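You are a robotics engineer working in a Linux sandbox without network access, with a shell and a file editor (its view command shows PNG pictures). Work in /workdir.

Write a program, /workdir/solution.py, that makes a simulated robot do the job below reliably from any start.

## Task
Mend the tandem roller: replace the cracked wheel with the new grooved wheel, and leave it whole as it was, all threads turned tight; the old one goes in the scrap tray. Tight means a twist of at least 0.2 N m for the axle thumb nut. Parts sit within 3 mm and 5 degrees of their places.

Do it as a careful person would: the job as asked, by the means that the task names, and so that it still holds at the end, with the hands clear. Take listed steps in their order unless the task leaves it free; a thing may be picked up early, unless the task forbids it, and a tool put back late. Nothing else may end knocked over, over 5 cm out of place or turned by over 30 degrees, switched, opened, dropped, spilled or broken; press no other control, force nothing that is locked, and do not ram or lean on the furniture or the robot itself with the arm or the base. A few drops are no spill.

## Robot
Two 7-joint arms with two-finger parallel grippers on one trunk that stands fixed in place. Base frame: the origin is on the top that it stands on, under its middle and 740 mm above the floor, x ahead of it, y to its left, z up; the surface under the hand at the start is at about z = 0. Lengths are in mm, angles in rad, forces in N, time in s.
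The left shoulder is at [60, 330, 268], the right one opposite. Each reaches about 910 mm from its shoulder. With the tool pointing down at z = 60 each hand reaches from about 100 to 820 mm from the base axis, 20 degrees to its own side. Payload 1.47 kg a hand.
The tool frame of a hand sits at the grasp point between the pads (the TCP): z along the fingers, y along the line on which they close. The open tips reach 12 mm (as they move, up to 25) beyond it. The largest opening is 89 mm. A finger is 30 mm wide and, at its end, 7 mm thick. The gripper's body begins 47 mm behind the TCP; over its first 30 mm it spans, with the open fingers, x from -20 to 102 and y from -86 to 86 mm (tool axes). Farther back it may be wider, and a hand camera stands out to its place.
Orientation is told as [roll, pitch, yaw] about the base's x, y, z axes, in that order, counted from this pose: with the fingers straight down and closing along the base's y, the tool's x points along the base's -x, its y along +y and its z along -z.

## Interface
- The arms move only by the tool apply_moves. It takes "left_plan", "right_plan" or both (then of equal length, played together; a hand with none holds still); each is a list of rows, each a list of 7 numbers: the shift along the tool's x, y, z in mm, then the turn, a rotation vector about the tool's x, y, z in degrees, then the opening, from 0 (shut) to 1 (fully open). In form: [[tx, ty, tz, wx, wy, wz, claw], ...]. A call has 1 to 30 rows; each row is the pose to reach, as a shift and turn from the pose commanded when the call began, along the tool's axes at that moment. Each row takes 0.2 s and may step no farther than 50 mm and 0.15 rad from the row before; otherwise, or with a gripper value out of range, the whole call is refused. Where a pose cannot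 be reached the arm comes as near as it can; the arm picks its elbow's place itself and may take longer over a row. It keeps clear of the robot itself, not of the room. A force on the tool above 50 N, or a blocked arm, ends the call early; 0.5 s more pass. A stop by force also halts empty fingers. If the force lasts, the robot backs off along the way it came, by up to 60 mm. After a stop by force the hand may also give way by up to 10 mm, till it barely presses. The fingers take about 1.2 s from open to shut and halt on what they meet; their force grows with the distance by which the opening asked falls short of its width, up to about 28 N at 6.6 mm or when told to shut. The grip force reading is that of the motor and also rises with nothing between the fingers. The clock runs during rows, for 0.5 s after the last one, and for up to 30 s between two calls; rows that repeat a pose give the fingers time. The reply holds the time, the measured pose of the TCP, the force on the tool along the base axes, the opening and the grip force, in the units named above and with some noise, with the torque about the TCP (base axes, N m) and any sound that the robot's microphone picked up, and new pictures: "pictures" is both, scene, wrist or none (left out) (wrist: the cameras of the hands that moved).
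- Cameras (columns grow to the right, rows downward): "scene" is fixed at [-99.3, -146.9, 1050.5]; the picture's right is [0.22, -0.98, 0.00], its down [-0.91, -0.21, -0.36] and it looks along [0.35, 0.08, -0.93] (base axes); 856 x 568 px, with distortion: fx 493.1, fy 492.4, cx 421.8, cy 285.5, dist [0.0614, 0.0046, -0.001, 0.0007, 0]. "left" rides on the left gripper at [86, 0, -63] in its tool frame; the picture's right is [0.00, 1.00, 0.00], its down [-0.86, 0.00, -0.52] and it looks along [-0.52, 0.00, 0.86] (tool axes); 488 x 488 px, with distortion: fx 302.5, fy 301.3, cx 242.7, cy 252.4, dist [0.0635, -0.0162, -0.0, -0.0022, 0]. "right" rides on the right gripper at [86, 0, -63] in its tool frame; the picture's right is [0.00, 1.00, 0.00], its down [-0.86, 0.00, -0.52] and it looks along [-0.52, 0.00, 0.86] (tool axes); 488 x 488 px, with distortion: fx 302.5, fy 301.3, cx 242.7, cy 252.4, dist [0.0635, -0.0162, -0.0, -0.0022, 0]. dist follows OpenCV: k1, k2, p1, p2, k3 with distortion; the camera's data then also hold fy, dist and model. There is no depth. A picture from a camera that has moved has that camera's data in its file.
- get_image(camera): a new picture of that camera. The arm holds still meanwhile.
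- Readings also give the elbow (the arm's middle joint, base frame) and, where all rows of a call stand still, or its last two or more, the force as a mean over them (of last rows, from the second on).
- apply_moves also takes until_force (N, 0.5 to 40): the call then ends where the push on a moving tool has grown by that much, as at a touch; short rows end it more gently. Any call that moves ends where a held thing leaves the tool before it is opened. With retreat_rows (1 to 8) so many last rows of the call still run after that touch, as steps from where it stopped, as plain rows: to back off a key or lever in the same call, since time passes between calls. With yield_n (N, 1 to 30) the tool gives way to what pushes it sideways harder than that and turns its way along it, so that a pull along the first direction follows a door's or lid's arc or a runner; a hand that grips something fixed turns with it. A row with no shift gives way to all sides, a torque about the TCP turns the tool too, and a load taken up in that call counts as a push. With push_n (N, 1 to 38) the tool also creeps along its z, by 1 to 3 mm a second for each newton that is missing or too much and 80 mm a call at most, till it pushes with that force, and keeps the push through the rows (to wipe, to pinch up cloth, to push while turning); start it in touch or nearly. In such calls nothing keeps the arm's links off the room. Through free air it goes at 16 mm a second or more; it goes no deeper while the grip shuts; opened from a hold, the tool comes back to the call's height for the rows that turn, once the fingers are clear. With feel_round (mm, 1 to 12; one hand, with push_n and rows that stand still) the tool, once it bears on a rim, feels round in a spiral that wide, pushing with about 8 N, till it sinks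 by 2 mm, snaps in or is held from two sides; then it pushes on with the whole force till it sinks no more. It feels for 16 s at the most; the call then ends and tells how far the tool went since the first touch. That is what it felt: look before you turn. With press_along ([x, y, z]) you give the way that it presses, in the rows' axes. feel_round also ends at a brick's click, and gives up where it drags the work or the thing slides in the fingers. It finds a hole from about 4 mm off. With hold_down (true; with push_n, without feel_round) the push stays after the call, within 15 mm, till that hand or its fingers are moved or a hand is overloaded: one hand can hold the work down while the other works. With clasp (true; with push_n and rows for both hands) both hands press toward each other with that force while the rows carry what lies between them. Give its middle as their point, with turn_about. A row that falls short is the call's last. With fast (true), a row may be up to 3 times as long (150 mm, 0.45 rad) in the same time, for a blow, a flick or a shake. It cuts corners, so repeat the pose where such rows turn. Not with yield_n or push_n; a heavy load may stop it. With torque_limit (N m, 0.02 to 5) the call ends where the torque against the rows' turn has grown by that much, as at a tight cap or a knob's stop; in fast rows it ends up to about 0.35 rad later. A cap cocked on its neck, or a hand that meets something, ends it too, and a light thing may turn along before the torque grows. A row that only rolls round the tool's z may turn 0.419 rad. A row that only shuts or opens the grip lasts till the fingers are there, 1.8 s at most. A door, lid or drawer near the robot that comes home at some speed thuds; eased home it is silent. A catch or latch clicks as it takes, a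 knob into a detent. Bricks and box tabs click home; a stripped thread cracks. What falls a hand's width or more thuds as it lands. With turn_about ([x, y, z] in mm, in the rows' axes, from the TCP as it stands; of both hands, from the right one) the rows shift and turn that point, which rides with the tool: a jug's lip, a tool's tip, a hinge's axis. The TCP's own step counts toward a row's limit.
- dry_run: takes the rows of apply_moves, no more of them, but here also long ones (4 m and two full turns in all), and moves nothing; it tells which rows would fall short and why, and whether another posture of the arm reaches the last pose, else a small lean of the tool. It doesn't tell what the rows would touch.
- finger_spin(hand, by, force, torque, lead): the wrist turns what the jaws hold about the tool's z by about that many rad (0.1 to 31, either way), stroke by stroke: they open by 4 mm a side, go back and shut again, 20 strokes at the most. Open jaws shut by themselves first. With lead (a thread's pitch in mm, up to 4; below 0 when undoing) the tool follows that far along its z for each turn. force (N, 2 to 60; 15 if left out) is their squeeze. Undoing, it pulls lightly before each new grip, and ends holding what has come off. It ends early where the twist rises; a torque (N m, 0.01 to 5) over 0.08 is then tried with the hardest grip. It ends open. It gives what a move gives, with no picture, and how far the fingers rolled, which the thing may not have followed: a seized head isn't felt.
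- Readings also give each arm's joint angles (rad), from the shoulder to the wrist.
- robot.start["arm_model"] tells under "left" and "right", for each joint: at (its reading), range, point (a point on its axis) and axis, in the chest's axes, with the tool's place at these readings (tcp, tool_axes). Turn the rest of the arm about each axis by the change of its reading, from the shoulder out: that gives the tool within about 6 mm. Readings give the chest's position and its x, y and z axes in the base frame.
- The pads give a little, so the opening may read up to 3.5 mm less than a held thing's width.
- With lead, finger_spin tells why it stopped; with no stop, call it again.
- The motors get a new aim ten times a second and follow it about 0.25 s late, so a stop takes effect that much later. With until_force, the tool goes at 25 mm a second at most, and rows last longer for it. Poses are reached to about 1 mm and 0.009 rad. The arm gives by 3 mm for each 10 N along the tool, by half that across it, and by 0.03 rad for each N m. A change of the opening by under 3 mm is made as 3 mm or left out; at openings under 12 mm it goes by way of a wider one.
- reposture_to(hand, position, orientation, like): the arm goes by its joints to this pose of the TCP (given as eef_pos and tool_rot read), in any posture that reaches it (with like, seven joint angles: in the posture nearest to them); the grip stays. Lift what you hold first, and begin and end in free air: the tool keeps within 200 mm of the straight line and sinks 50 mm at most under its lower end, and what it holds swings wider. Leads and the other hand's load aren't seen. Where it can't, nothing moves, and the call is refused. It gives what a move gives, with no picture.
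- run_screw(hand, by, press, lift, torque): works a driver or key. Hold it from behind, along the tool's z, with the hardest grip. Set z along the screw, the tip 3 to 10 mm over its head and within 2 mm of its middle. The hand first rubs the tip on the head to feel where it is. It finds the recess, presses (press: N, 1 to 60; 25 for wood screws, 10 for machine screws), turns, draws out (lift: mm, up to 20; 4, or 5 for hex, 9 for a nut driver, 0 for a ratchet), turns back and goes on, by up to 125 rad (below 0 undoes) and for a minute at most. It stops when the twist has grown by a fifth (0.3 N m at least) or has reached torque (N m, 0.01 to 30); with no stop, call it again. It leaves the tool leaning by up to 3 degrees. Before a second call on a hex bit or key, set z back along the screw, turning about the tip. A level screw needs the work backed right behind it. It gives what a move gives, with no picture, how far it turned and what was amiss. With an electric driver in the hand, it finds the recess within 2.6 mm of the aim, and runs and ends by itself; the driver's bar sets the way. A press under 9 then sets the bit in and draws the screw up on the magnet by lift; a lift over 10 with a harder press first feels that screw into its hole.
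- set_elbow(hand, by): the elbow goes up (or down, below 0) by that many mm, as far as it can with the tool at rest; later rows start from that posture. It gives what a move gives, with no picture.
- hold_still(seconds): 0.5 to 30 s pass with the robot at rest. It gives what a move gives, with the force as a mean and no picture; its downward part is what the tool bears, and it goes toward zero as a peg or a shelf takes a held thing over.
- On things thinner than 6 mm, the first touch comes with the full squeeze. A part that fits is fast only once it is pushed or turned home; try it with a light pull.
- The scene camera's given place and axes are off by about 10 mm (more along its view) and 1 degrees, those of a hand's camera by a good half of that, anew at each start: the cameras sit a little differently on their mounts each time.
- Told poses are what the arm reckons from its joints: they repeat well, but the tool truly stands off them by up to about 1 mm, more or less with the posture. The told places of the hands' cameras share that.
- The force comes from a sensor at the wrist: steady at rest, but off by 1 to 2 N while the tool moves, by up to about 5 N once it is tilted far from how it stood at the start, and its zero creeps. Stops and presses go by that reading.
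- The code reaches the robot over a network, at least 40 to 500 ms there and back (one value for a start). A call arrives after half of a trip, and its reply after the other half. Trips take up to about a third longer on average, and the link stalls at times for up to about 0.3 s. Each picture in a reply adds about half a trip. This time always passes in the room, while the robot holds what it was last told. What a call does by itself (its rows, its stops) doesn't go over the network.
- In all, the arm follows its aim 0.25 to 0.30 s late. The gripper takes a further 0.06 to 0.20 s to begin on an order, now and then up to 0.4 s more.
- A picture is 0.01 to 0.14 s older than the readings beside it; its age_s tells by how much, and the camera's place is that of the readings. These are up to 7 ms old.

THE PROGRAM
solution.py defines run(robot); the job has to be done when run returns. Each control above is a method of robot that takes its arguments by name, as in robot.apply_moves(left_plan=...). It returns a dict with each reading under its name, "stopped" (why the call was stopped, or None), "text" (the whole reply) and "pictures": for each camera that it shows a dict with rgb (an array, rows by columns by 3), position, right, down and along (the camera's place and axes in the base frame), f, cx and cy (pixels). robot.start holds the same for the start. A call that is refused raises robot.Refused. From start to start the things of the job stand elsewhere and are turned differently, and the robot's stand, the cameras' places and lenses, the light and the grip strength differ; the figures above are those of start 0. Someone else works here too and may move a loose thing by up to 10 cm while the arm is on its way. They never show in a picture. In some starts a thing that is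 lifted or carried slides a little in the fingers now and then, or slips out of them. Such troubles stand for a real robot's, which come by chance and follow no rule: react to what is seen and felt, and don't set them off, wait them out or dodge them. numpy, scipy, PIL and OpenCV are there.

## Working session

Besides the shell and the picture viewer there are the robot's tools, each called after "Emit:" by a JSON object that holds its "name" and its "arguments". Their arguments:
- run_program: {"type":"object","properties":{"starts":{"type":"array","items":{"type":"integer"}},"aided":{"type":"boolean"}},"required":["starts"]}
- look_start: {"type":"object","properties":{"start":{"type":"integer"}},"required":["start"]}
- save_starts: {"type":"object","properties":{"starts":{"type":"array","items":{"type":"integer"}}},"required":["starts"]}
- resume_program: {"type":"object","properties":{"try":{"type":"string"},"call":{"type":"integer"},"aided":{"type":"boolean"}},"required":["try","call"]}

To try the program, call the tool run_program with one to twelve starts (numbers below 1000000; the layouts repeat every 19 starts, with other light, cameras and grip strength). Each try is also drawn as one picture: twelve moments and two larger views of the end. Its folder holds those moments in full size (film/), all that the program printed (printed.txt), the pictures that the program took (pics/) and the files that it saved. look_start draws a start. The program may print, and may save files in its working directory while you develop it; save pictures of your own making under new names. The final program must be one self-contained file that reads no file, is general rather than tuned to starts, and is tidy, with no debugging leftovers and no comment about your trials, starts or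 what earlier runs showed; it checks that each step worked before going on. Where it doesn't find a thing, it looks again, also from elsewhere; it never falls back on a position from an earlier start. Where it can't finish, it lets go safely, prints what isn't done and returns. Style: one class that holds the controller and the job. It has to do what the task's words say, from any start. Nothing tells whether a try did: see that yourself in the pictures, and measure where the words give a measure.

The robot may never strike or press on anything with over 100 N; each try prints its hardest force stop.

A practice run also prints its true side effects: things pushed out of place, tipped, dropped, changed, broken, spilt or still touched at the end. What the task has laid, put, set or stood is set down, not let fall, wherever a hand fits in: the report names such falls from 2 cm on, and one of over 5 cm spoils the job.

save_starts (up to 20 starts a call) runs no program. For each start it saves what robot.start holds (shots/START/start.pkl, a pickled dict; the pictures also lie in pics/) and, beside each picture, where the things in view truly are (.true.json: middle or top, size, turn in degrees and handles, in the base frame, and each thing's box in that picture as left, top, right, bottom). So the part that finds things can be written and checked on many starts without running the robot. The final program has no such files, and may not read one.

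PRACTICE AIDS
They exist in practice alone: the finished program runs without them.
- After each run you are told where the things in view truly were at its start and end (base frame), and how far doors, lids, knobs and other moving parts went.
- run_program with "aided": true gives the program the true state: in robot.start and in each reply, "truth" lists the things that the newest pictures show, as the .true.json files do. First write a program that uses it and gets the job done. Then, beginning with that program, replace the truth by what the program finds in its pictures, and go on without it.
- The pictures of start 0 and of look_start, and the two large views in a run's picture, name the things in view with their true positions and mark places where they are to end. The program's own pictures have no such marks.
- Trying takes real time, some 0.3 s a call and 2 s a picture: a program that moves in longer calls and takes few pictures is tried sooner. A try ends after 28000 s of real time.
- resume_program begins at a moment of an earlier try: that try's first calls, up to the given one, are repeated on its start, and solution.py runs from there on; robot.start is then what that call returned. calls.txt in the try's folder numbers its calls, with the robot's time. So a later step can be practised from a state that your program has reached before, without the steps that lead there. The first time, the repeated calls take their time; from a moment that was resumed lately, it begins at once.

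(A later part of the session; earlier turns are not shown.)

```bash
cd /workdir && cat dev/drive.py dev/hook.py dev/ed.py dev/lint.py dev/lg.sh
```

```text
DROPS = {'brass':1,'dark':3,'orange':1,'brown':1,'white':1}
BIAS = 1.3
class Dev(RollerMender):
    def note(s,*a):
        s.robot.log('##',*[_fmt(x) for x in a])
        if a[0]=='TROUBLE':
            s.robot.troubles.append(f'{s.robot.n}:{a[1][:6]}:{a[2][:34]}')
        if a[0]=='FAILED': s.robot.log(_tb.format_exc())
        if a[0]=='gap' and a[1]>2.5: s.robot.troubles.append('p')
        if a[0]=='twist': s.robot.troubles.append('tw%.2f'%a[1])
        if a[0] in('recognise','on roller','grip','hold','spot') and s.robot.start.get('truth'):
            p=a[2][:2,3] if a[0]=='spot' else s.here()[:2,3]; T=[t for t in s.robot.lasttruth if 'centre' in t and t['name'] not in('leaflet','tandem roller carriage') and norm(np.array(t['centre'][:2])-p)<45]
            s.robot.log('   truth',*[f"{t['name'][:7]}{t['centre']}y{t['yaw']}t{t['tilt']}" for t in T])
    def look(s,camera=None):
        v=RollerMender.look(s,camera)
        if s.load: s.robot.meta[-1]['grip']=s.grip.copy()
        return v
    def spot(s,views,part,near,radius):
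        s.robot.meta[-1]['spot']=dict(n=len(views),shape=part.shape.colour,near=near.copy(),radius=radius,others=s.likes_of(part),roller=s.roller,tray=s.tray)
        out=RollerMender.spot(s,views,part,near,radius); s.robot.meta[-1]['spot']['out']=out; return out
    def step_with(s,part,deliver):
        if not hasattr(part,'drops'): part.drops=DROPS.get(part.shape.colour,0); s.rng=getattr(s,'rng',None) or np.random.default_rng(int(abs(s.roller[0,3])*1000)+21)
        if s.load is not None and s.hand==s.main_hand and s.held_squarely() and part.drops>0:
            part.drops-=1; r=s.rng; here=s.here()
            at=s.roller@pose(r.uniform(-70,70),r.choice([-22,8,38])+r.uniform(-14,14),60+part.shape.grasp)
            for turn in (0,30,-30,60,-60):
                goal=pose(*at[:3,3],yaw_of(here)+turn)@pitched(r.uniform(-10,10))
                if s.route(goal): break
            else: return False
            s.travel(goal); s.robot.log('## DROP',part.name,_fmt(inv(s.roller)@goal)); part.pose=s.here()@s.grip; s.load=None; part.place='lost'
            s.jaws(min(part.shape.width+30,88)); s.command('hold_still',seconds=1.0); s.robot.troubles.append('D'); return False
        return RollerMender.step_with(s,part,deliver)
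    def transfer(s,part,deliver):
        for k in range(4):
            try: return RollerMender.transfer(s,part,deliver)
            except RuntimeError as e:
                if not DROPS or 'lie level' not in str(e): raise
    def mount_part(s,part):
        if not BIAS: return RollerMender.mount_part(s,part)
        seat=part.seat; a=s.rng.uniform(0,6.3); part.seat=pose(BIAS*np.cos(a),BIAS*np.sin(a))@seat
        try: return RollerMender.mount_part(s,part)
        finally: part.seat=seat
def run(robot):
    t=Tap(robot); t.troubles=[]; m=Dev(t); t.ctl=m
    m.mend(); print(*t.troubles[:40]); t.done()

# ---- development harness
import pickle as _pickle, time as _time, traceback as _tb
class Tap:
    def __init__(s, robot):
        s._r=robot; s.start=robot.start; s.Refused=robot.Refused; s.n=0; s.f=open('log.txt','w'); s.meta=[]; s.ctl=None; s.truth={}; s.clock=0; s.lasttruth=robot.start.get('truth')
    def log(s,*a):
        print(s.n,round(s.clock,1),*a,file=s.f,flush=True)
    def where(s):
        import sys
        f=sys._getframe(2); out=[]
        while f:
            if f.f_code.co_name not in ('command','play','call','<genexpr>','<listcomp>','run','<lambda>','wrapped') and f.f_globals is globals(): out.append(f.f_code.co_name)
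            f=f.f_back
        return '<'.join(out[:4])
    def __getattr__(s,name):
        def call(**kw):
            w=s.where()
            try: rep=getattr(s._r,name)(**kw)
            except s._r.Refused as e:
                s.log('REFUSED',name,w,str(e)[:300]); raise
            s.n+=1; h=s.ctl.hand if s.ctl else 'left'
            if 'clock' in rep: s.clock=rep['clock']
            if rep.get('truth'): s.lasttruth=rep['truth']
            extra=[l[:330] for l in rep['text'].split('\n') if not l.startswith(('left_','right_','chest','clock','left joints','right joints'))]
            if name=='get_image':
                c=kw['camera']; p=rep['pictures'][c]
                s.meta.append(dict(n=s.n,camera=c,where=w,position=np.array(p['position']),hand=s.ctl.here(),truth=rep.get('truth'),opening=s.ctl.opening[h],load=s.ctl.load.name if s.ctl.load else None,mount={k:v.copy() for k,v in s.ctl.mount.items()}))
                s.log('pic',c,w)
            elif name=='dry_run': s.log('dry',w,*[e[:200] for e in extra if 'short' in e])
            else:
                s.ctl.state=rep; fr=s.ctl.here(); y,l=yaw_and_lean(fr)
                s.log(name[:6],w,h[0],rep[h+'_eef_pos'],'yaw %.1f lean %.1f'%(y,norm(l)),'F',rep[h+'_force'],'Tz',rep[h+'_ft_torque'][2],'w',rep[h+'_width'],'g',rep[h+'_grasp_force'],'q',np.round(rep[h+'_joint angles'],1).tolist(),*extra)
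            return rep
        return call
    def done(s):
        _pickle.dump(s.meta,open('meta.pkl','wb')); s.f.close()
def _fmt(x):
    if isinstance(x,np.ndarray):
        if x.shape==(4,4): return '<%.1f %.1f %.1f y%.1f l%.1f>'%(*x[:3,3],yaw_of(x),norm(yaw_and_lean(x)[1]))
        return str(np.round(x,2).tolist())
    if isinstance(x,(float,np.floating)): return '%.2f'%x
    if isinstance(x,(list,tuple)): return '['+', '.join(_fmt(y) for y in x)+']'
    if isinstance(x,SimpleNamespace): return getattr(x,'name','?')
    return str(x)
def sub(f,a,b):
    f='/workdir/src/'+f; s=open(f).read(); assert s.count(a)==1,(f,a,s.count(a)); open(f,'w').write(s.replace(a,b))
def between(f,a,b,new):
    f='/workdir/src/'+f; s=open(f).read(); i=s.index(a); j=s.index(b,i+1); open(f,'w').write(s[:i]+new+s[j:])
import ast,builtins,sys
src=open(sys.argv[1] if len(sys.argv)>1 else '/workdir/solution.py').read(); t=ast.parse(src)
defs=set(dir(builtins))
for n in ast.walk(t):
    if isinstance(n,ast.Name) and isinstance(n.ctx,ast.Store): defs.add(n.id)
    elif isinstance(n,(ast.FunctionDef,ast.ClassDef)): defs.add(n.name)
    elif isinstance(n,ast.arg): defs.add(n.arg)
    elif isinstance(n,ast.alias): defs.add((n.asname or n.name).split('.')[0])
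    elif isinstance(n,ast.ExceptHandler) and n.name: defs.add(n.name)
for n in ast.walk(t):
    if isinstance(n,ast.Name) and n.id not in defs: print('undefined',n.id,n.lineno)
cls=[c for c in t.body if isinstance(c,ast.ClassDef) and c.name=='RollerMender'][0]
meth={f.name:f for f in cls.body if isinstance(f,ast.FunctionDef)}
attrs={n.attr for n in ast.walk(cls) if isinstance(n,ast.Attribute) and isinstance(n.ctx,ast.Store)}
used=set()
for n in ast.walk(t):
    if isinstance(n,ast.Attribute): used.add(n.attr)
for n in ast.walk(cls):
    if isinstance(n,ast.Attribute) and isinstance(n.value,ast.Name) and n.value.id=='self' and n.attr not in meth and n.attr not in attrs: print('no attr',n.attr,n.lineno)
    if isinstance(n,ast.Call) and isinstance(n.func,ast.Attribute) and isinstance(n.func.value,ast.Name) and n.func.value.id=='self' and n.func.attr in meth:
        f=meth[n.func.attr]; names=[a.arg for a in f.args.args if a.arg!='self']; need=len(names)-len(f.args.defaults)
        if any(isinstance(a,ast.Starred) for a in n.args): continue
        given=set(names[:len(n.args)])|{k.arg for k in n.keywords}
        if (len(n.args)>len(names) and not f.args.vararg) or not set(names[:need])<=given or (not f.args.kwarg and not given-{None}<=set(names)): print('bad call',n.func.attr,n.lineno)
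print('unused methods',[m for m in meth if m not in used and m!='__init__'])
names={n.id for n in ast.walk(t) if isinstance(n,ast.Name) and isinstance(n.ctx,ast.Load)}
print('unused globals',[n.id for s in t.body if isinstance(s,ast.Assign) for n in ast.walk(s) if isinstance(n,ast.Name) and isinstance(n.ctx,ast.Store) and n.id not in names]+[f.name for f in t.body if isinstance(f,ast.FunctionDef) and f.name not in names and f.name!='run'])
#!/bin/bash
# lg.sh RUN FROM TO
awk -v a=$2 -v b=$3 '$1+0>=a && $1+0<=b' /workdir/runs/$1/log.txt | sed -e 's/<transfer.* \([lr] \[\)/ \1/; s/<fetch//; s/first_short<//; s/hand would fall short: row/SHORT/' | cut -c1-${4:-210}
```

```bash
cd /workdir && sed -n 274,470p src/e_job.py
```

```text
                                        and apart(goal, miss) < 10 for miss in part.misses)
                            options.append((cost + penalty + 0.3 * abs(shift - 3) + 0.5 * by
                                            + 25 * tried, width + spare, [goal]))
        path = self.cheapest(options)
        return path[0] if path else None

    def cheapest(self, options):
        """Of (cost, opening, path), the best path that the arm can take, or None; sets the opening."""
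        failed = []
        for _, opening, path in sorted(options, key=lambda option: option[0]):
            if not any(np.allclose(path[0][:3, :3], other[:3, :3]) for other in failed):
                self.opening[self.hand] = opening
                if self.route(raised(path[0], 60), raised(path[0], 30), *path):
                    self.note('odd', path, opening, _)
                    return path
                failed.append(path[0])
        return None

    def nudge(self, part):
        """With shut fingers, push a part that cannot be gripped toward the open bench."""
        body = placed(part.pose, part.shape.body)
        options = []
        for way in pose(*body.mean(0)[:2], 0, np.arange(0, 360, 15)):
            ahead = placed(inv(way), body)
            along, _, z = ahead[np.abs(ahead[:, 1]) < 15].T
            moved = placed(way @ pose(30) @ inv(way), body)
            cost = (self.random.uniform(0, 5) + 2 * np.sum(self.depth_in(moved, 0.1, part) > 2)
                    + 0.2 * (apart(way, self.roller) - apart(way @ pose(30), self.roller)))
            for yaw in (-90, 90):
                path = way @ pose(along.min() + np.array([-13, 0, 13, 26]), 0, tip_depth(0), yaw)
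                rise = max(self.overlap(path, 0, 3, part).max(), 0) + 2.5
                contact = z[along < along.min() + 8].max() - rise
                if contact > 3:
                    options.append((cost - min(contact, 8), 0, list(raised(path, rise))))
        path = self.cheapest(options)
        if path:
            self.travel(raised(path[0], 60))
            part.place = 'lost'
            if not self.feel(path[0], 6, step=4):
                self.feel(path[-1], 8)
                self.feel(path[0], 8)

    def approach(self, part):
        """Hover over a part and see just where it is; give the hand's pose for the grasp."""
        shape = part.shape
        for _ in range(4):
            level = part.place == 'roller' or part.pose[2, 3] == 0
            goal = self.square_grasp(part) if level else None
            if goal is None and part.place != 'roller':
                part.place = 'astray'
                goal = self.odd_grasp(part) if len(part.misses) < 2 else None
                if goal is None:
                    self.nudge(part)
                    part.misses = []
            if goal is None:
                raise RuntimeError('the hand cannot get at it')
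            self.travel(raised(goal, 60))
            if part.place == 'astray':
                return goal
            view, expected = self.look(), part.pose
            if part.place == 'roller':
                turn = 0.5 if shape is COVER else 0
                seen, match = self.sharpen(view, shape, expected, [1, 1, 0, 0, 0, turn])
                self.note('on roller', shape.colour, seen, match)
                if match < 0.4 or apart(seen, expected) > 4:
                    return goal
            else:
                seen = self.recognise(view, shape, expected, 130, self.likes_of(part))
                if seen is None:
                    break
            turn = wrap(yaw_of(seen) - yaw_of(expected)) if shape is COVER else 0
            part.pose = pose(*seen[:2, 3], expected[2, 3], yaw_of(expected) + turn)
            if apart(part.pose, expected) < 15 and abs(turn) < 8:
                return part.pose @ inv(expected) @ goal
        part.place = 'lost'
        raise RuntimeError('it is not where it was')

    def close_on(self, part):
        self.jaws(0)
        self.grip_width = self.reading('width')
        least, most = (8, 80) if part.place == 'astray' else part.shape.width + np.array([-4.5, 4.5])
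        if not least < self.grip_width < most:
            part.place = 'lost'
            raise RuntimeError('the fingers did not close on it')

    def take(self, part):
        """Pick a part up from where it is; a nut on its stud is undone first."""
        goal = self.approach(part)
        part.misses.append(goal)
        self.settle(raised(goal, 50 if part.place == 'astray' else part.shape.height + 8))
        if self.feel(goal, 6, step=4):
            part.place = 'lost'
            raise RuntimeError('the fingers met something on the way down')
        self.settle(goal)
        if part.shape is NUT and part.place == 'roller':
            self.undo(part)
        else:
            self.close_on(part)
        self.load, self.grip = part, inv(self.here()) @ part.pose
        if part.shape is not COVER:
            self.grip[:3, :3] = pitched(-levelling(self.grip[:3, 2]))[:3, :3]
        self.grip[1, 3] = 0
        if part.shape is COVER and part.place == 'roller':
            self.cover_yaws = np.round([-yaw_of(self.grip) / 180]) * 180
        rise = max(STUD_TOP + 8 - part.pose[2, 3], 5) if part.place != 'bench' else 20
        self.sure = part.place != 'astray' or part.pose[2, 3] == 0
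        part.place = 'hand'
        self.note('hold', part)
        start = self.here()
        if self.feel(raised(start, rise), 9, step=3):
            self.feel(start, 5)
            self.let_go(part, 'lost')
            raise RuntimeError('it does not lift freely')
        part.misses = []

    def let_go(self, part, place, spare=12):
        part.place, self.load = place, None
        self.jaws(min(max(self.grip_width, part.shape.width) + spare, FULL_OPENING))
        self.follow(self.line(raised(self.here(), 45)))

    def held_squarely(self):
        offset = self.grip[:3, 3] + [0, 0, self.load.shape.grasp]
        return self.sure and tilt_of(self.grip) < 2.5 and norm(offset) < 3

    def bench_places(self, part, hands):
        """Free places on the bench that these hands reach, those nearest to the roller first."""
        step, half = 5, 100
        x, y = (np.mgrid[-half:half + 1, -half:half + 1] * step + self.roller[:2, 3, None, None])
        cells = pose(x.ravel(), y.ravel())
        bare = np.max([self.sample(view, 'bench', cells, np.zeros((1, 3))) for view in self.overview], 0)
        bare = cv2.medianBlur(np.uint8(bare.reshape(x.shape) > 0.5), 3)
        room = step * cv2.distanceTransform(np.pad(bare, 1), cv2.DIST_L2, 5)[1:-1, 1:-1]
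        places = self.grid(self.roller, 400, 20)
        if part.shape is COVER:
            places = np.concatenate([places @ pose(yaw=yaw_of(self.roller) + turn) for turn in (0, 90)])
        spots = placed(places, np.outer((-60, 0, 60) if part.shape is COVER else (0,), (1, 0, 0)))
        index = np.rint((spots[..., :2] - self.roller[:2, 3]) / step).astype(int) + half
        good = room[index[..., 0], index[..., 1]].min(1) > 55
        for hand in hands:
            radius = norm(places[:, :2, 3] - self.shoulder[hand], axis=1)
            good &= (radius > REACH[0] + 50) & (radius < REACH[1] - 50)
        for column in self.columns:
            good &= norm(spots[..., :2] - column, axis=-1).min(1) > 215
        for taken in self.taken:
            good &= apart(places, taken) > 100
        for other in self.parts:
            if other is not part and other.place == 'bench':
                good &= norm(spots[..., :2] - other.pose[:2, 3], axis=-1).min(1) > 75
        places = places[good]
        return places[np.argsort(apart(places, self.roller) + 0.3 * apart(places, self.here()))]

    def lay(self, part, goal, place, spare=12):
        """Lower the part in the hand until it rests, and let go."""
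        self.travel(raised(goal, 45))
        self.feel(raised(goal, 12), 4, step=4)
        rests = self.feel(raised(goal, -10), 4) and self.here()[2, 3] < goal[2, 3] + 11
        if self.sure and not rests:
            self.sure = False
            self.taken.append(goal)
            raise RuntimeError('it does not come to rest where it should')
        rest = self.here() @ self.grip
        part.pose = pose(*rest[:2, 3], TRAY_FLOOR if place == 'tray' else 0, yaw_of(rest))
        self.let_go(part, place if self.sure else 'lost', spare)

    def park(self, part, for_hand=None):
        """Set the part in the hand down on a free place on the bench, as level as may be."""
        opening = min(part.shape.width + 22, FULL_OPENING)
        level = pitched(np.clip(levelling(self.grip[:3, 2]), *PITCH_RANGE))
        level = pose(*-(level @ self.grip)[:2, 3]) @ level
        level = raised(level, -placed(level, self.hull(self.grip_width))[:, 2].min())
        yaws = np.arange(0, 360, 180 if part.shape is COVER else 30)
        again = pose(yaw=self.cover_yaws[0] + yaw_of(self.grip) if part.shape is COVER else 0)
        tried = []
        for place in self.bench_places(part, {self.hand, for_hand or self.hand}):
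            if len(tried) > 40 or any(apart(place, other) < 35 for other in tried):
                continue
            goals = [goal for goal in place @ pose(yaw=yaws) @ level if self.wrist_is_free(goal)
                     and max(abs(self.roll_at(goal)), abs(self.roll_at(goal @ again))) < 120]
            if goals:
                goals = [goal for goal, depth in zip(goals, self.overlap(goals, opening, 25))
                         if depth <= 0]
            if goals:
                goals.sort(key=lambda goal: abs(self.roll_at(goal) - self.roll_at(self.here())))
                goal = self.choose([goals[:3]], opening, back=45)
                if goal is not None:
                    return self.lay(part, goal, 'bench')
                tried.append(place)
        raise RuntimeError('there is no free place on the bench')

    def wrist_is_free(self, goal):
        wrist = goal @ pose(z=HAND_LENGTH)
        return (self.polar(wrist)[0] < REACH[1]
                and min(norm(wrist[:2, 3] - column) for column in self.columns) > 210)

    def view_tray(self):
        """Hover over the tray and see where it stands now."""
        for _ in range(4):
```

```bash
cd /workdir; ls runs | tail -30
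```

```text
015_start9
016_start12
016_start13
016_start14
016_start16
016_start18
016_start5
016_start7
016_start8
017_start0
017_start1
017_start5
017_start6
018_start13
018_start18
018_start5
018_start8
019_start13
020_start0
020_start1
020_start10
020_start16
021_start0
021_start1
021_start12
021_start14
021_start16
021_start2
021_start5
021_start7
```

```bash
cd /workdir && for r in 021_start1 021_start7; do echo == $r; grep -n "##" runs/$r/log.txt | grep -v "gap\|recognise" | cut -c1-170 | tail -42; done
```

```text
== 021_start1
40:39 43.3 ## leaflet <657.4 -70.3 0.0 y-175.0 l0.0> 19.06
81:79 71.5 ## calibrate 18 [-4.8, 1.01, 2.69, 0.77, 0.19, 0.42, -1.91, -5.67, 0.27] 0.48
82:79 71.5 ## calibrate 18 [-5.0, 1.0, 2.34, 0.73, 0.25, 0.43, -0.05, -0.06, -0.06] 0.37
83:79 71.5 ## leaflet <651.4 -69.7 0.0 y-175.3 l0.0> 24.02
88:83 80.2 ## on roller brass <587.1 63.8 37.0 y180.0 l0.0> 1.00
135:128 166.8 ## hold thumb nut
141:132 170.0 ## DROP thumb nut <23.5 3.4 87.5 y-66.5 l5.9>
156:146 183.3 ## spot brass <554.9 60.6 55.0 y-154.0 l179.2> 1.67 887
158:146 183.3 ## located astray <554.9 60.6 55.0 y-154.0 l179.2>
160:147 183.3 ## odd [<549.3 58.1 67.8 y-156.1 l40.0>] 40.98 31.20
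167:153 193.7 ## hold thumb nut
190:174 218.6 ## spot brass <542.9 139.1 14.1 y63.0 l87.8> 1.24 414
192:174 218.6 ## located astray <542.9 139.1 14.1 y63.0 l87.8>
194:175 218.6 ## odd [<532.8 121.1 32.3 y-119.4 l20.0>] 40.98 2.84
201:181 234.5 ## hold thumb nut
224:202 260.9 ## spot brass <546.9 141.4 -0.5 y-3.1 l2.4> 1.93 515
226:202 260.9 ## located astray <546.9 141.4 0.0 y-3.1 l0.0>
231:206 266.0 ## on roller brass <508.4 63.4 37.0 y180.0 l0.0> 1.00
275:248 350.1 ## hold thumb nut
281:252 353.1 ## DROP thumb nut <-39.2 44.8 87.5 y-65.6 l2.0>
296:266 366.3 ## spot brass <623.5 -18.1 16.5 y-35.2 l175.7> 1.85 399
298:266 366.3 ## located astray <623.5 -18.1 16.5 y-35.2 l175.7>
306:273 366.3 ## odd [<627.2 -18.7 26.5 y-5.1 l0.0>] 41.18 34.83
316:282 383.6 ## hold thumb nut
348:312 409.2 ## spot brass <463.3 123.2 18.2 y53.0 l175.9> 2.07 583
350:312 409.2 ## located astray <463.3 123.2 18.2 y53.0 l175.9>
356:317 409.2 ## odd [<459.4 117.8 35.9 y-122.4 l40.0>] 41.23 34.84
363:323 423.0 ## hold thumb nut
395:353 446.7 ## spot brass <450.3 146.2 14.9 y63.6 l91.6> 1.29 462
397:353 446.7 ## located astray <450.3 146.2 14.9 y63.6 l91.6>
399:354 446.7 ## odd [<442.5 127.1 32.4 y-112.2 l20.0>] 40.93 3.98
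409:363 462.6 ## hold thumb nut
441:393 485.8 ## spot brass <443.9 139.6 0.1 y0.8 l7.0> 1.95 611
443:393 485.8 ## located astray <443.9 139.6 0.0 y0.8 l0.0>
451:400 496.8 ## hold thumb nut
463:410 509.5 ## TROUBLE cover the hand cannot get at it
467:413 511.3 ## TROUBLE cover the hand cannot get at it
471:416 512.2 ## TROUBLE cover the hand cannot get at it
475:419 513.2 ## TROUBLE cover the hand cannot get at it
478:421 513.2 ## TROUBLE cover the hand cannot get at it
481:423 513.2 ## TROUBLE cover the hand cannot get at it
482:423 513.2 ## FAILED the cover: the hand cannot get at it
== 021_start7
40:39 54.6 ## leaflet <659.2 -123.6 0.0 y-174.7 l0.0> 19.60
82:80 94.8 ## calibrate 17 [-2.43, -2.82, -10.82, 0.06, -0.6, 0.27, 11.12, 8.06, -0.05] 0.26
83:80 94.8 ## calibrate 17 [-2.65, -2.84, -10.75, 0.06, -0.54, 0.26, -0.01, 0.05, -0.14] 0.23
84:80 94.8 ## leaflet <660.4 -123.4 0.0 y-174.8 l0.0> 23.50
89:84 104.6 ## on roller brass <589.8 65.7 37.0 y-179.8 l0.0> 0.99
131:124 193.0 ## hold thumb nut
138:129 198.3 ## DROP thumb nut <-6.1 1.4 87.5 y-66.7 l5.8>
153:143 215.1 ## spot brass <552.9 56.9 37.3 y3.3 l4.1> 1.71 987
155:143 215.1 ## located astray <552.9 56.9 37.3 y3.3 l4.1>
157:144 215.1 ## odd [<555.4 55.9 68.4 y24.5 l4.1>] 40.85 0.41
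163:149 230.0 ## hold thumb nut
185:169 257.0 ## spot brass <551.1 145.2 -0.4 y-42.6 l1.4> 1.79 418
187:169 257.0 ## located astray <551.1 145.2 0.0 y-42.6 l0.0>
192:173 265.4 ## on roller brass <512.7 66.6 37.0 y-179.8 l0.0> 0.92
232:211 354.2 ## hold thumb nut
238:215 358.1 ## DROP thumb nut <-40.1 39.7 87.5 y-65.6 l4.9>
253:229 375.0 ## spot brass <605.8 14.9 16.2 y59.8 l175.6> 1.56 446
255:229 375.0 ## located astray <605.8 14.9 16.2 y59.8 l175.6>
257:230 375.0 ## odd [<602.3 7.4 26.5 y62.2 l0.0>] 32.32 69.78
265:237 393.6 ## hold thumb nut
287:257 426.5 ## spot brass <483.3 129.9 16.4 y-64.3 l176.4> 1.82 434
289:257 426.5 ## located astray <483.3 129.9 16.4 y-64.3 l176.4>
291:258 426.5 ## odd [<489.9 129.6 31.1 y0.8 l40.0>] 41.18 33.25
298:264 441.1 ## hold thumb nut
320:284 472.9 ## spot brass <481.4 147.7 13.5 y123.8 l91.7> 1.15 334
322:284 472.9 ## located astray <481.4 147.7 13.5 y123.8 l91.7>
324:285 472.9 ## odd [<491.1 129.5 30.9 y-61.9 l20.0>] 40.87 4.00
334:294 493.0 ## hold thumb nut
366:324 522.4 ## spot brass <471.8 146.4 -0.3 y-2.4 l2.6> 1.80 541
368:324 522.4 ## located astray <471.8 146.4 0.0 y-2.4 l0.0>
377:332 539.7 ## hold thumb nut
389:342 554.7 ## TROUBLE cover the hand cannot get at it
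393:345 557.2 ## TROUBLE cover the hand cannot get at it
397:348 558.9 ## TROUBLE cover the hand cannot get at it
400:350 558.9 ## TROUBLE cover the hand cannot get at it
403:352 558.9 ## TROUBLE cover the hand cannot get at it
406:354 558.9 ## TROUBLE cover the hand cannot get at it
407:354 558.9 ## FAILED the cover: the hand cannot get at it
```

```bash
cd /workdir && dev/lg.sh 021_start1 318 413 230 | grep -v " pic \| dry " | sed -e 's/F \[[^]]*\] Tz [-0-9.]* //' | cut -c1-200
```

```text
319 416.4 apply_ follow<travel<approach<take l [459.2, 117.5, 95.0] yaw -122.5 lean 39.8 w 40.9 g 0.0 q [1.5, 1.1, -1.1, 1.6, -2.8, -1.0, 1.5]
320 417.4 set_el travel<approach<take<step_with l [459.4, 117.7, 96.0] yaw -122.4 lean 39.7 w 40.9 g 0.0 q [1.5, 1.0, -1.0, 1.6, -3.0, -1.0, 1.6] left hand out of reach, approached as far as the arm c
321 418.4 apply_ follow<settle<take<step_with l [459.5, 117.7, 85.2] yaw -122.4 lean 39.7 w 40.9 g 0.0 q [1.5, 1.0, -1.0, 1.6, -3.0, -1.0, 1.6]
322 421.6 apply_ feel<take<step_with<step_with l [459.0, 118.1, 36.0] yaw -122.4 lean 40.2 w 40.9 g 0.0 q [1.5, 1.3, -1.2, 1.6, -2.7, -1.0, 1.5]
323 423.0 apply_ jaws<close_on<take<step_with l [459.1, 118.0, 36.0] yaw -122.4 lean 40.2 w 26.1 g 27.5 q [1.5, 1.3, -1.2, 1.6, -2.7, -1.0, 1.5]
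323 423.0 ## hold thumb nut
323 423.0    truth axle th[464.0, 124.0, 8.0]y78.0t180
324 426.2 apply_ feel<take<step_with<step_with l [459.1, 118.2, 74.2] yaw -122.4 lean 40.2 w 26.1 g 27.6 q [1.5, 1.2, -1.2, 1.6, -2.7, -1.0, 1.4]
327 430.2 apply_ follow<travel<lay<park l [457.7, 160.5, 69.7] yaw -120.2 lean 65.0 w 25.7 g 28.0 q [0.1, 1.2, -0.2, 1.4, -2.1, -1.6, 0.4]
328 431.1 set_el travel<lay<park<step_with l [457.7, 160.5, 69.8] yaw -120.1 lean 64.8 w 25.7 g 27.9 q [0.1, 1.2, -0.2, 1.4, -2.1, -1.6, 0.4] left hand out of reach, approached as far as the arm can: 
329 433.6 apply_ feel<lay<park<step_with l [458.0, 159.9, 35.3] yaw -120.2 lean 64.8 w 25.7 g 27.4 q [0.0, 1.2, -0.1, 1.3, -2.2, -1.6, 0.5]
330 435.9 apply_ feel<lay<park<step_with l [458.0, 159.7, 24.1] yaw -119.8 lean 65.3 w 25.7 g 27.6 q [0.0, 1.3, -0.1, 1.3, -2.2, -1.6, 0.5] stopped in row 9 (left hand): the force on the tool changed 
331 437.1 apply_ jaws<let_go<lay<park l [458.0, 159.7, 24.1] yaw -119.8 lean 65.3 w 38.9 g 0.1 q [0.0, 1.3, -0.1, 1.3, -2.2, -1.6, 0.5]
332 438.3 apply_ follow<let_go<lay<park l [457.3, 160.0, 68.8] yaw -119.8 lean 65.3 w 38.9 g 0.1 q [0.0, 1.2, -0.1, 1.4, -2.2, -1.6, 0.5]
335 441.2 apply_ follow<travel<views_round<locate l [448.3, 143.2, 135.1] yaw -140.4 lean 0.2 w 88.8 g 0.1 q [0.8, 0.5, -0.4, 1.7, -2.9, -1.0, 0.9]
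339 445.5 apply_ follow<travel<views_round<locate l [448.8, 143.4, 134.9] yaw -25.8 lean 0.1 w 88.8 g 0.0 q [1.1, 0.7, -1.0, 1.7, -2.5, -1.1, 2.6]
340 446.7 set_el travel<views_round<locate<step_with l [448.9, 143.2, 135.3] yaw -25.9 lean 0.2 w 88.8 g 0.1 q [0.9, 0.5, -0.7, 1.7, -2.8, -1.0, 2.8] left hand out of reach, approached as far as the a
353 446.7 ## spot brass <450.3 146.2 14.9 y63.6 l91.6> 1.29 462
353 446.7    truth axle th[449.0, 139.0, 14.0]y158.0t90
353 446.7 ## located astray <450.3 146.2 14.9 y63.6 l91.6>
354 446.7 ## odd [<442.5 127.1 32.4 y-112.2 l20.0>] 40.93 3.98
356 452.9 apply_ follow<travel<approach<take l [442.4, 127.5, 91.9] yaw -112.1 lean 20.1 w 41.2 g 0.1 q [1.3, 0.8, -1.0, 1.7, -2.8, -1.0, 1.5]
357 454.0 set_el travel<approach<take<step_with l [442.3, 127.2, 92.2] yaw -112.0 lean 20.0 w 41.2 g 0.0 q [1.2, 0.8, -0.8, 1.7, -2.9, -1.0, 1.6] left hand out of reach, approached as far as the arm c
358 455.0 apply_ follow<settle<take<step_with l [442.3, 127.3, 82.6] yaw -112.0 lean 20.1 w 41.2 g 0.1 q [1.2, 0.8, -0.8, 1.7, -2.9, -1.0, 1.6]
359 458.2 apply_ feel<take<step_with<step_with l [443.2, 126.3, 31.6] yaw -112.5 lean 20.1 w 41.2 g 0.0 q [1.3, 0.9, -0.9, 1.7, -2.7, -0.9, 1.5]
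360 459.2 apply_ follow<settle<take<step_with l [442.0, 126.7, 32.2] yaw -112.4 lean 20.1 w 41.2 g 0.1 q [1.3, 0.9, -0.9, 1.7, -2.7, -0.9, 1.5]
361 460.2 apply_ follow<settle<take<step_with l [442.7, 127.7, 33.4] yaw -112.4 lean 20.1 w 41.2 g 0.1 q [1.3, 0.9, -0.9, 1.7, -2.7, -0.9, 1.5]
362 461.2 apply_ follow<settle<take<step_with l [442.1, 127.0, 32.1] yaw -112.3 lean 19.5 w 41.2 g 0.1 q [1.3, 0.9, -0.9, 1.7, -2.7, -0.9, 1.5]
363 462.6 apply_ jaws<close_on<take<step_with l [442.1, 127.0, 32.1] yaw -112.3 lean 19.5 w 26.7 g 28.3 q [1.3, 0.9, -0.9, 1.7, -2.7, -0.9, 1.5]
363 462.6 ## hold thumb nut
363 462.6    truth axle th[449.0, 140.0, 13.0]y157.0t90
364 466.0 apply_ feel<take<step_with<step_with l [442.7, 127.1, 73.9] yaw -112.4 lean 19.5 w 26.7 g 27.7 q [1.3, 0.9, -1.0, 1.7, -2.7, -1.0, 1.5]
367 469.4 apply_ follow<travel<lay<park l [455.8, 157.1, 69.4] yaw -119.8 lean 64.8 w 26.7 g 28.2 q [0.1, 1.1, -0.2, 1.4, -2.1, -1.6, 0.4]
368 470.3 set_el travel<lay<park<step_with l [455.8, 157.0, 69.3] yaw -119.7 lean 64.7 w 26.7 g 28.4 q [0.1, 1.1, -0.2, 1.4, -2.1, -1.6, 0.4] left hand out of reach, approached as far as the arm can: 
369 472.7 apply_ feel<lay<park<step_with l [455.5, 156.5, 35.6] yaw -119.8 lean 64.8 w 26.7 g 27.5 q [-0.0, 1.2, -0.1, 1.3, -2.2, -1.5, 0.5]
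370 475.0 apply_ feel<lay<park<step_with l [455.3, 156.6, 24.6] yaw -119.9 lean 65.5 w 26.7 g 27.7 q [-0.0, 1.3, -0.1, 1.3, -2.2, -1.5, 0.5] stopped in row 9 (left hand): the force on the tool changed
371 476.2 apply_ jaws<let_go<lay<park l [455.3, 156.6, 24.6] yaw -119.9 lean 65.5 w 38.9 g 0.1 q [-0.0, 1.3, -0.1, 1.3, -2.2, -1.5, 0.5]
372 477.4 apply_ follow<let_go<lay<park l [454.8, 156.3, 69.8] yaw -119.9 lean 65.4 w 38.9 g 0.1 q [-0.0, 1.1, -0.1, 1.4, -2.2, -1.6, 0.5]
375 480.3 apply_ follow<travel<views_round<locate l [447.7, 144.0, 134.7] yaw -140.8 lean 0.3 w 88.8 g 0.0 q [0.8, 0.5, -0.4, 1.7, -2.9, -1.0, 0.9]
379 484.6 apply_ follow<travel<views_round<locate l [447.6, 142.2, 134.9] yaw -25.7 lean 0.3 w 88.8 g 0.0 q [1.1, 0.7, -1.0, 1.7, -2.5, -1.1, 2.6]
380 485.8 set_el travel<views_round<locate<step_with l [448.1, 142.7, 135.1] yaw -25.8 lean 0.2 w 88.8 g 0.0 q [0.9, 0.6, -0.7, 1.7, -2.8, -1.0, 2.8] left hand out of reach, approached as far as the a
393 485.8 ## spot brass <443.9 139.6 0.1 y0.8 l7.0> 1.95 611
393 485.8    truth axle th[447.0, 141.0, 8.0]y-157.0t0
393 485.8 ## located astray <443.9 139.6 0.0 y0.8 l0.0>
396 490.0 apply_ follow<travel<approach<take l [443.6, 139.5, 87.1] yaw -56.3 lean 0.2 w 54.8 g 0.0 q [0.9, 0.6, -0.6, 1.8, -2.7, -0.9, 2.2]
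397 491.0 apply_ follow<settle<take<step_with l [443.9, 139.8, 78.1] yaw -56.3 lean 0.1 w 54.8 g 0.1 q [0.9, 0.6, -0.6, 1.8, -2.7, -0.9, 2.2]
398 494.1 apply_ feel<take<step_with<step_with l [443.9, 139.9, 26.6] yaw -56.2 lean 0.2 w 54.8 g 0.1 q [0.8, 0.7, -0.6, 1.8, -2.6, -0.8, 2.2]
399 495.1 apply_ follow<settle<take<step_with l [443.9, 139.9, 28.2] yaw -56.7 lean 0.4 w 54.8 g 0.0 q [0.9, 0.7, -0.6, 1.8, -2.6, -0.8, 2.2]
400 496.8 apply_ jaws<close_on<take<step_with l [443.9, 140.0, 28.2] yaw -56.7 lean 0.4 w 26.4 g 28.3 q [0.9, 0.7, -0.6, 1.8, -2.6, -0.8, 2.2]
400 496.8 ## hold thumb nut
400 496.8    truth axle th[445.0, 140.0, 8.0]y-158.0t0
401 501.1 apply_ feel<take<step_with<step_with l [443.8, 139.9, 84.5] yaw -56.8 lean 0.4 w 26.4 g 28.6 q [0.9, 0.6, -0.7, 1.8, -2.7, -0.9, 2.2]
404 502.4 apply_ follow<travel<lay<park l [448.0, 144.2, 72.6] yaw -59.6 lean 0.1 w 26.4 g 28.1 q [0.9, 0.6, -0.6, 1.8, -2.7, -0.9, 2.2]
405 504.8 apply_ feel<lay<park<step_with l [447.8, 143.7, 40.1] yaw -60.0 lean 0.1 w 26.4 g 28.0 q [0.8, 0.7, -0.6, 1.8, -2.7, -0.8, 2.1]
406 507.1 apply_ feel<lay<park<step_with l [447.8, 144.2, 28.1] yaw -60.0 lean 0.1 w 26.4 g 27.8 q [0.8, 0.7, -0.6, 1.8, -2.7, -0.8, 2.1] stopped in row 9 (left hand): the force on the tool changed by
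407 508.3 apply_ jaws<let_go<lay<park l [447.8, 144.2, 28.1] yaw -60.0 lean 0.1 w 38.3 g 0.0 q [0.8, 0.7, -0.6, 1.8, -2.7, -0.8, 2.1]
408 509.5 apply_ follow<let_go<lay<park l [448.0, 144.3, 73.1] yaw -60.0 lean 0.2 w 38.3 g 0.0 q [0.9, 0.6, -0.6, 1.8, -2.7, -0.9, 2.2]
410 509.5 ## TROUBLE cover the hand cannot get at it
411 511.3 apply_ feel<back_off l [447.5, 143.9, 89.8] yaw -60.0 lean 0.2 w 58.4 g 0.1 q [0.9, 0.6, -0.6, 1.8, -2.7, -0.9, 2.2]
413 511.3 ## TROUBLE cover the hand cannot get at it
```

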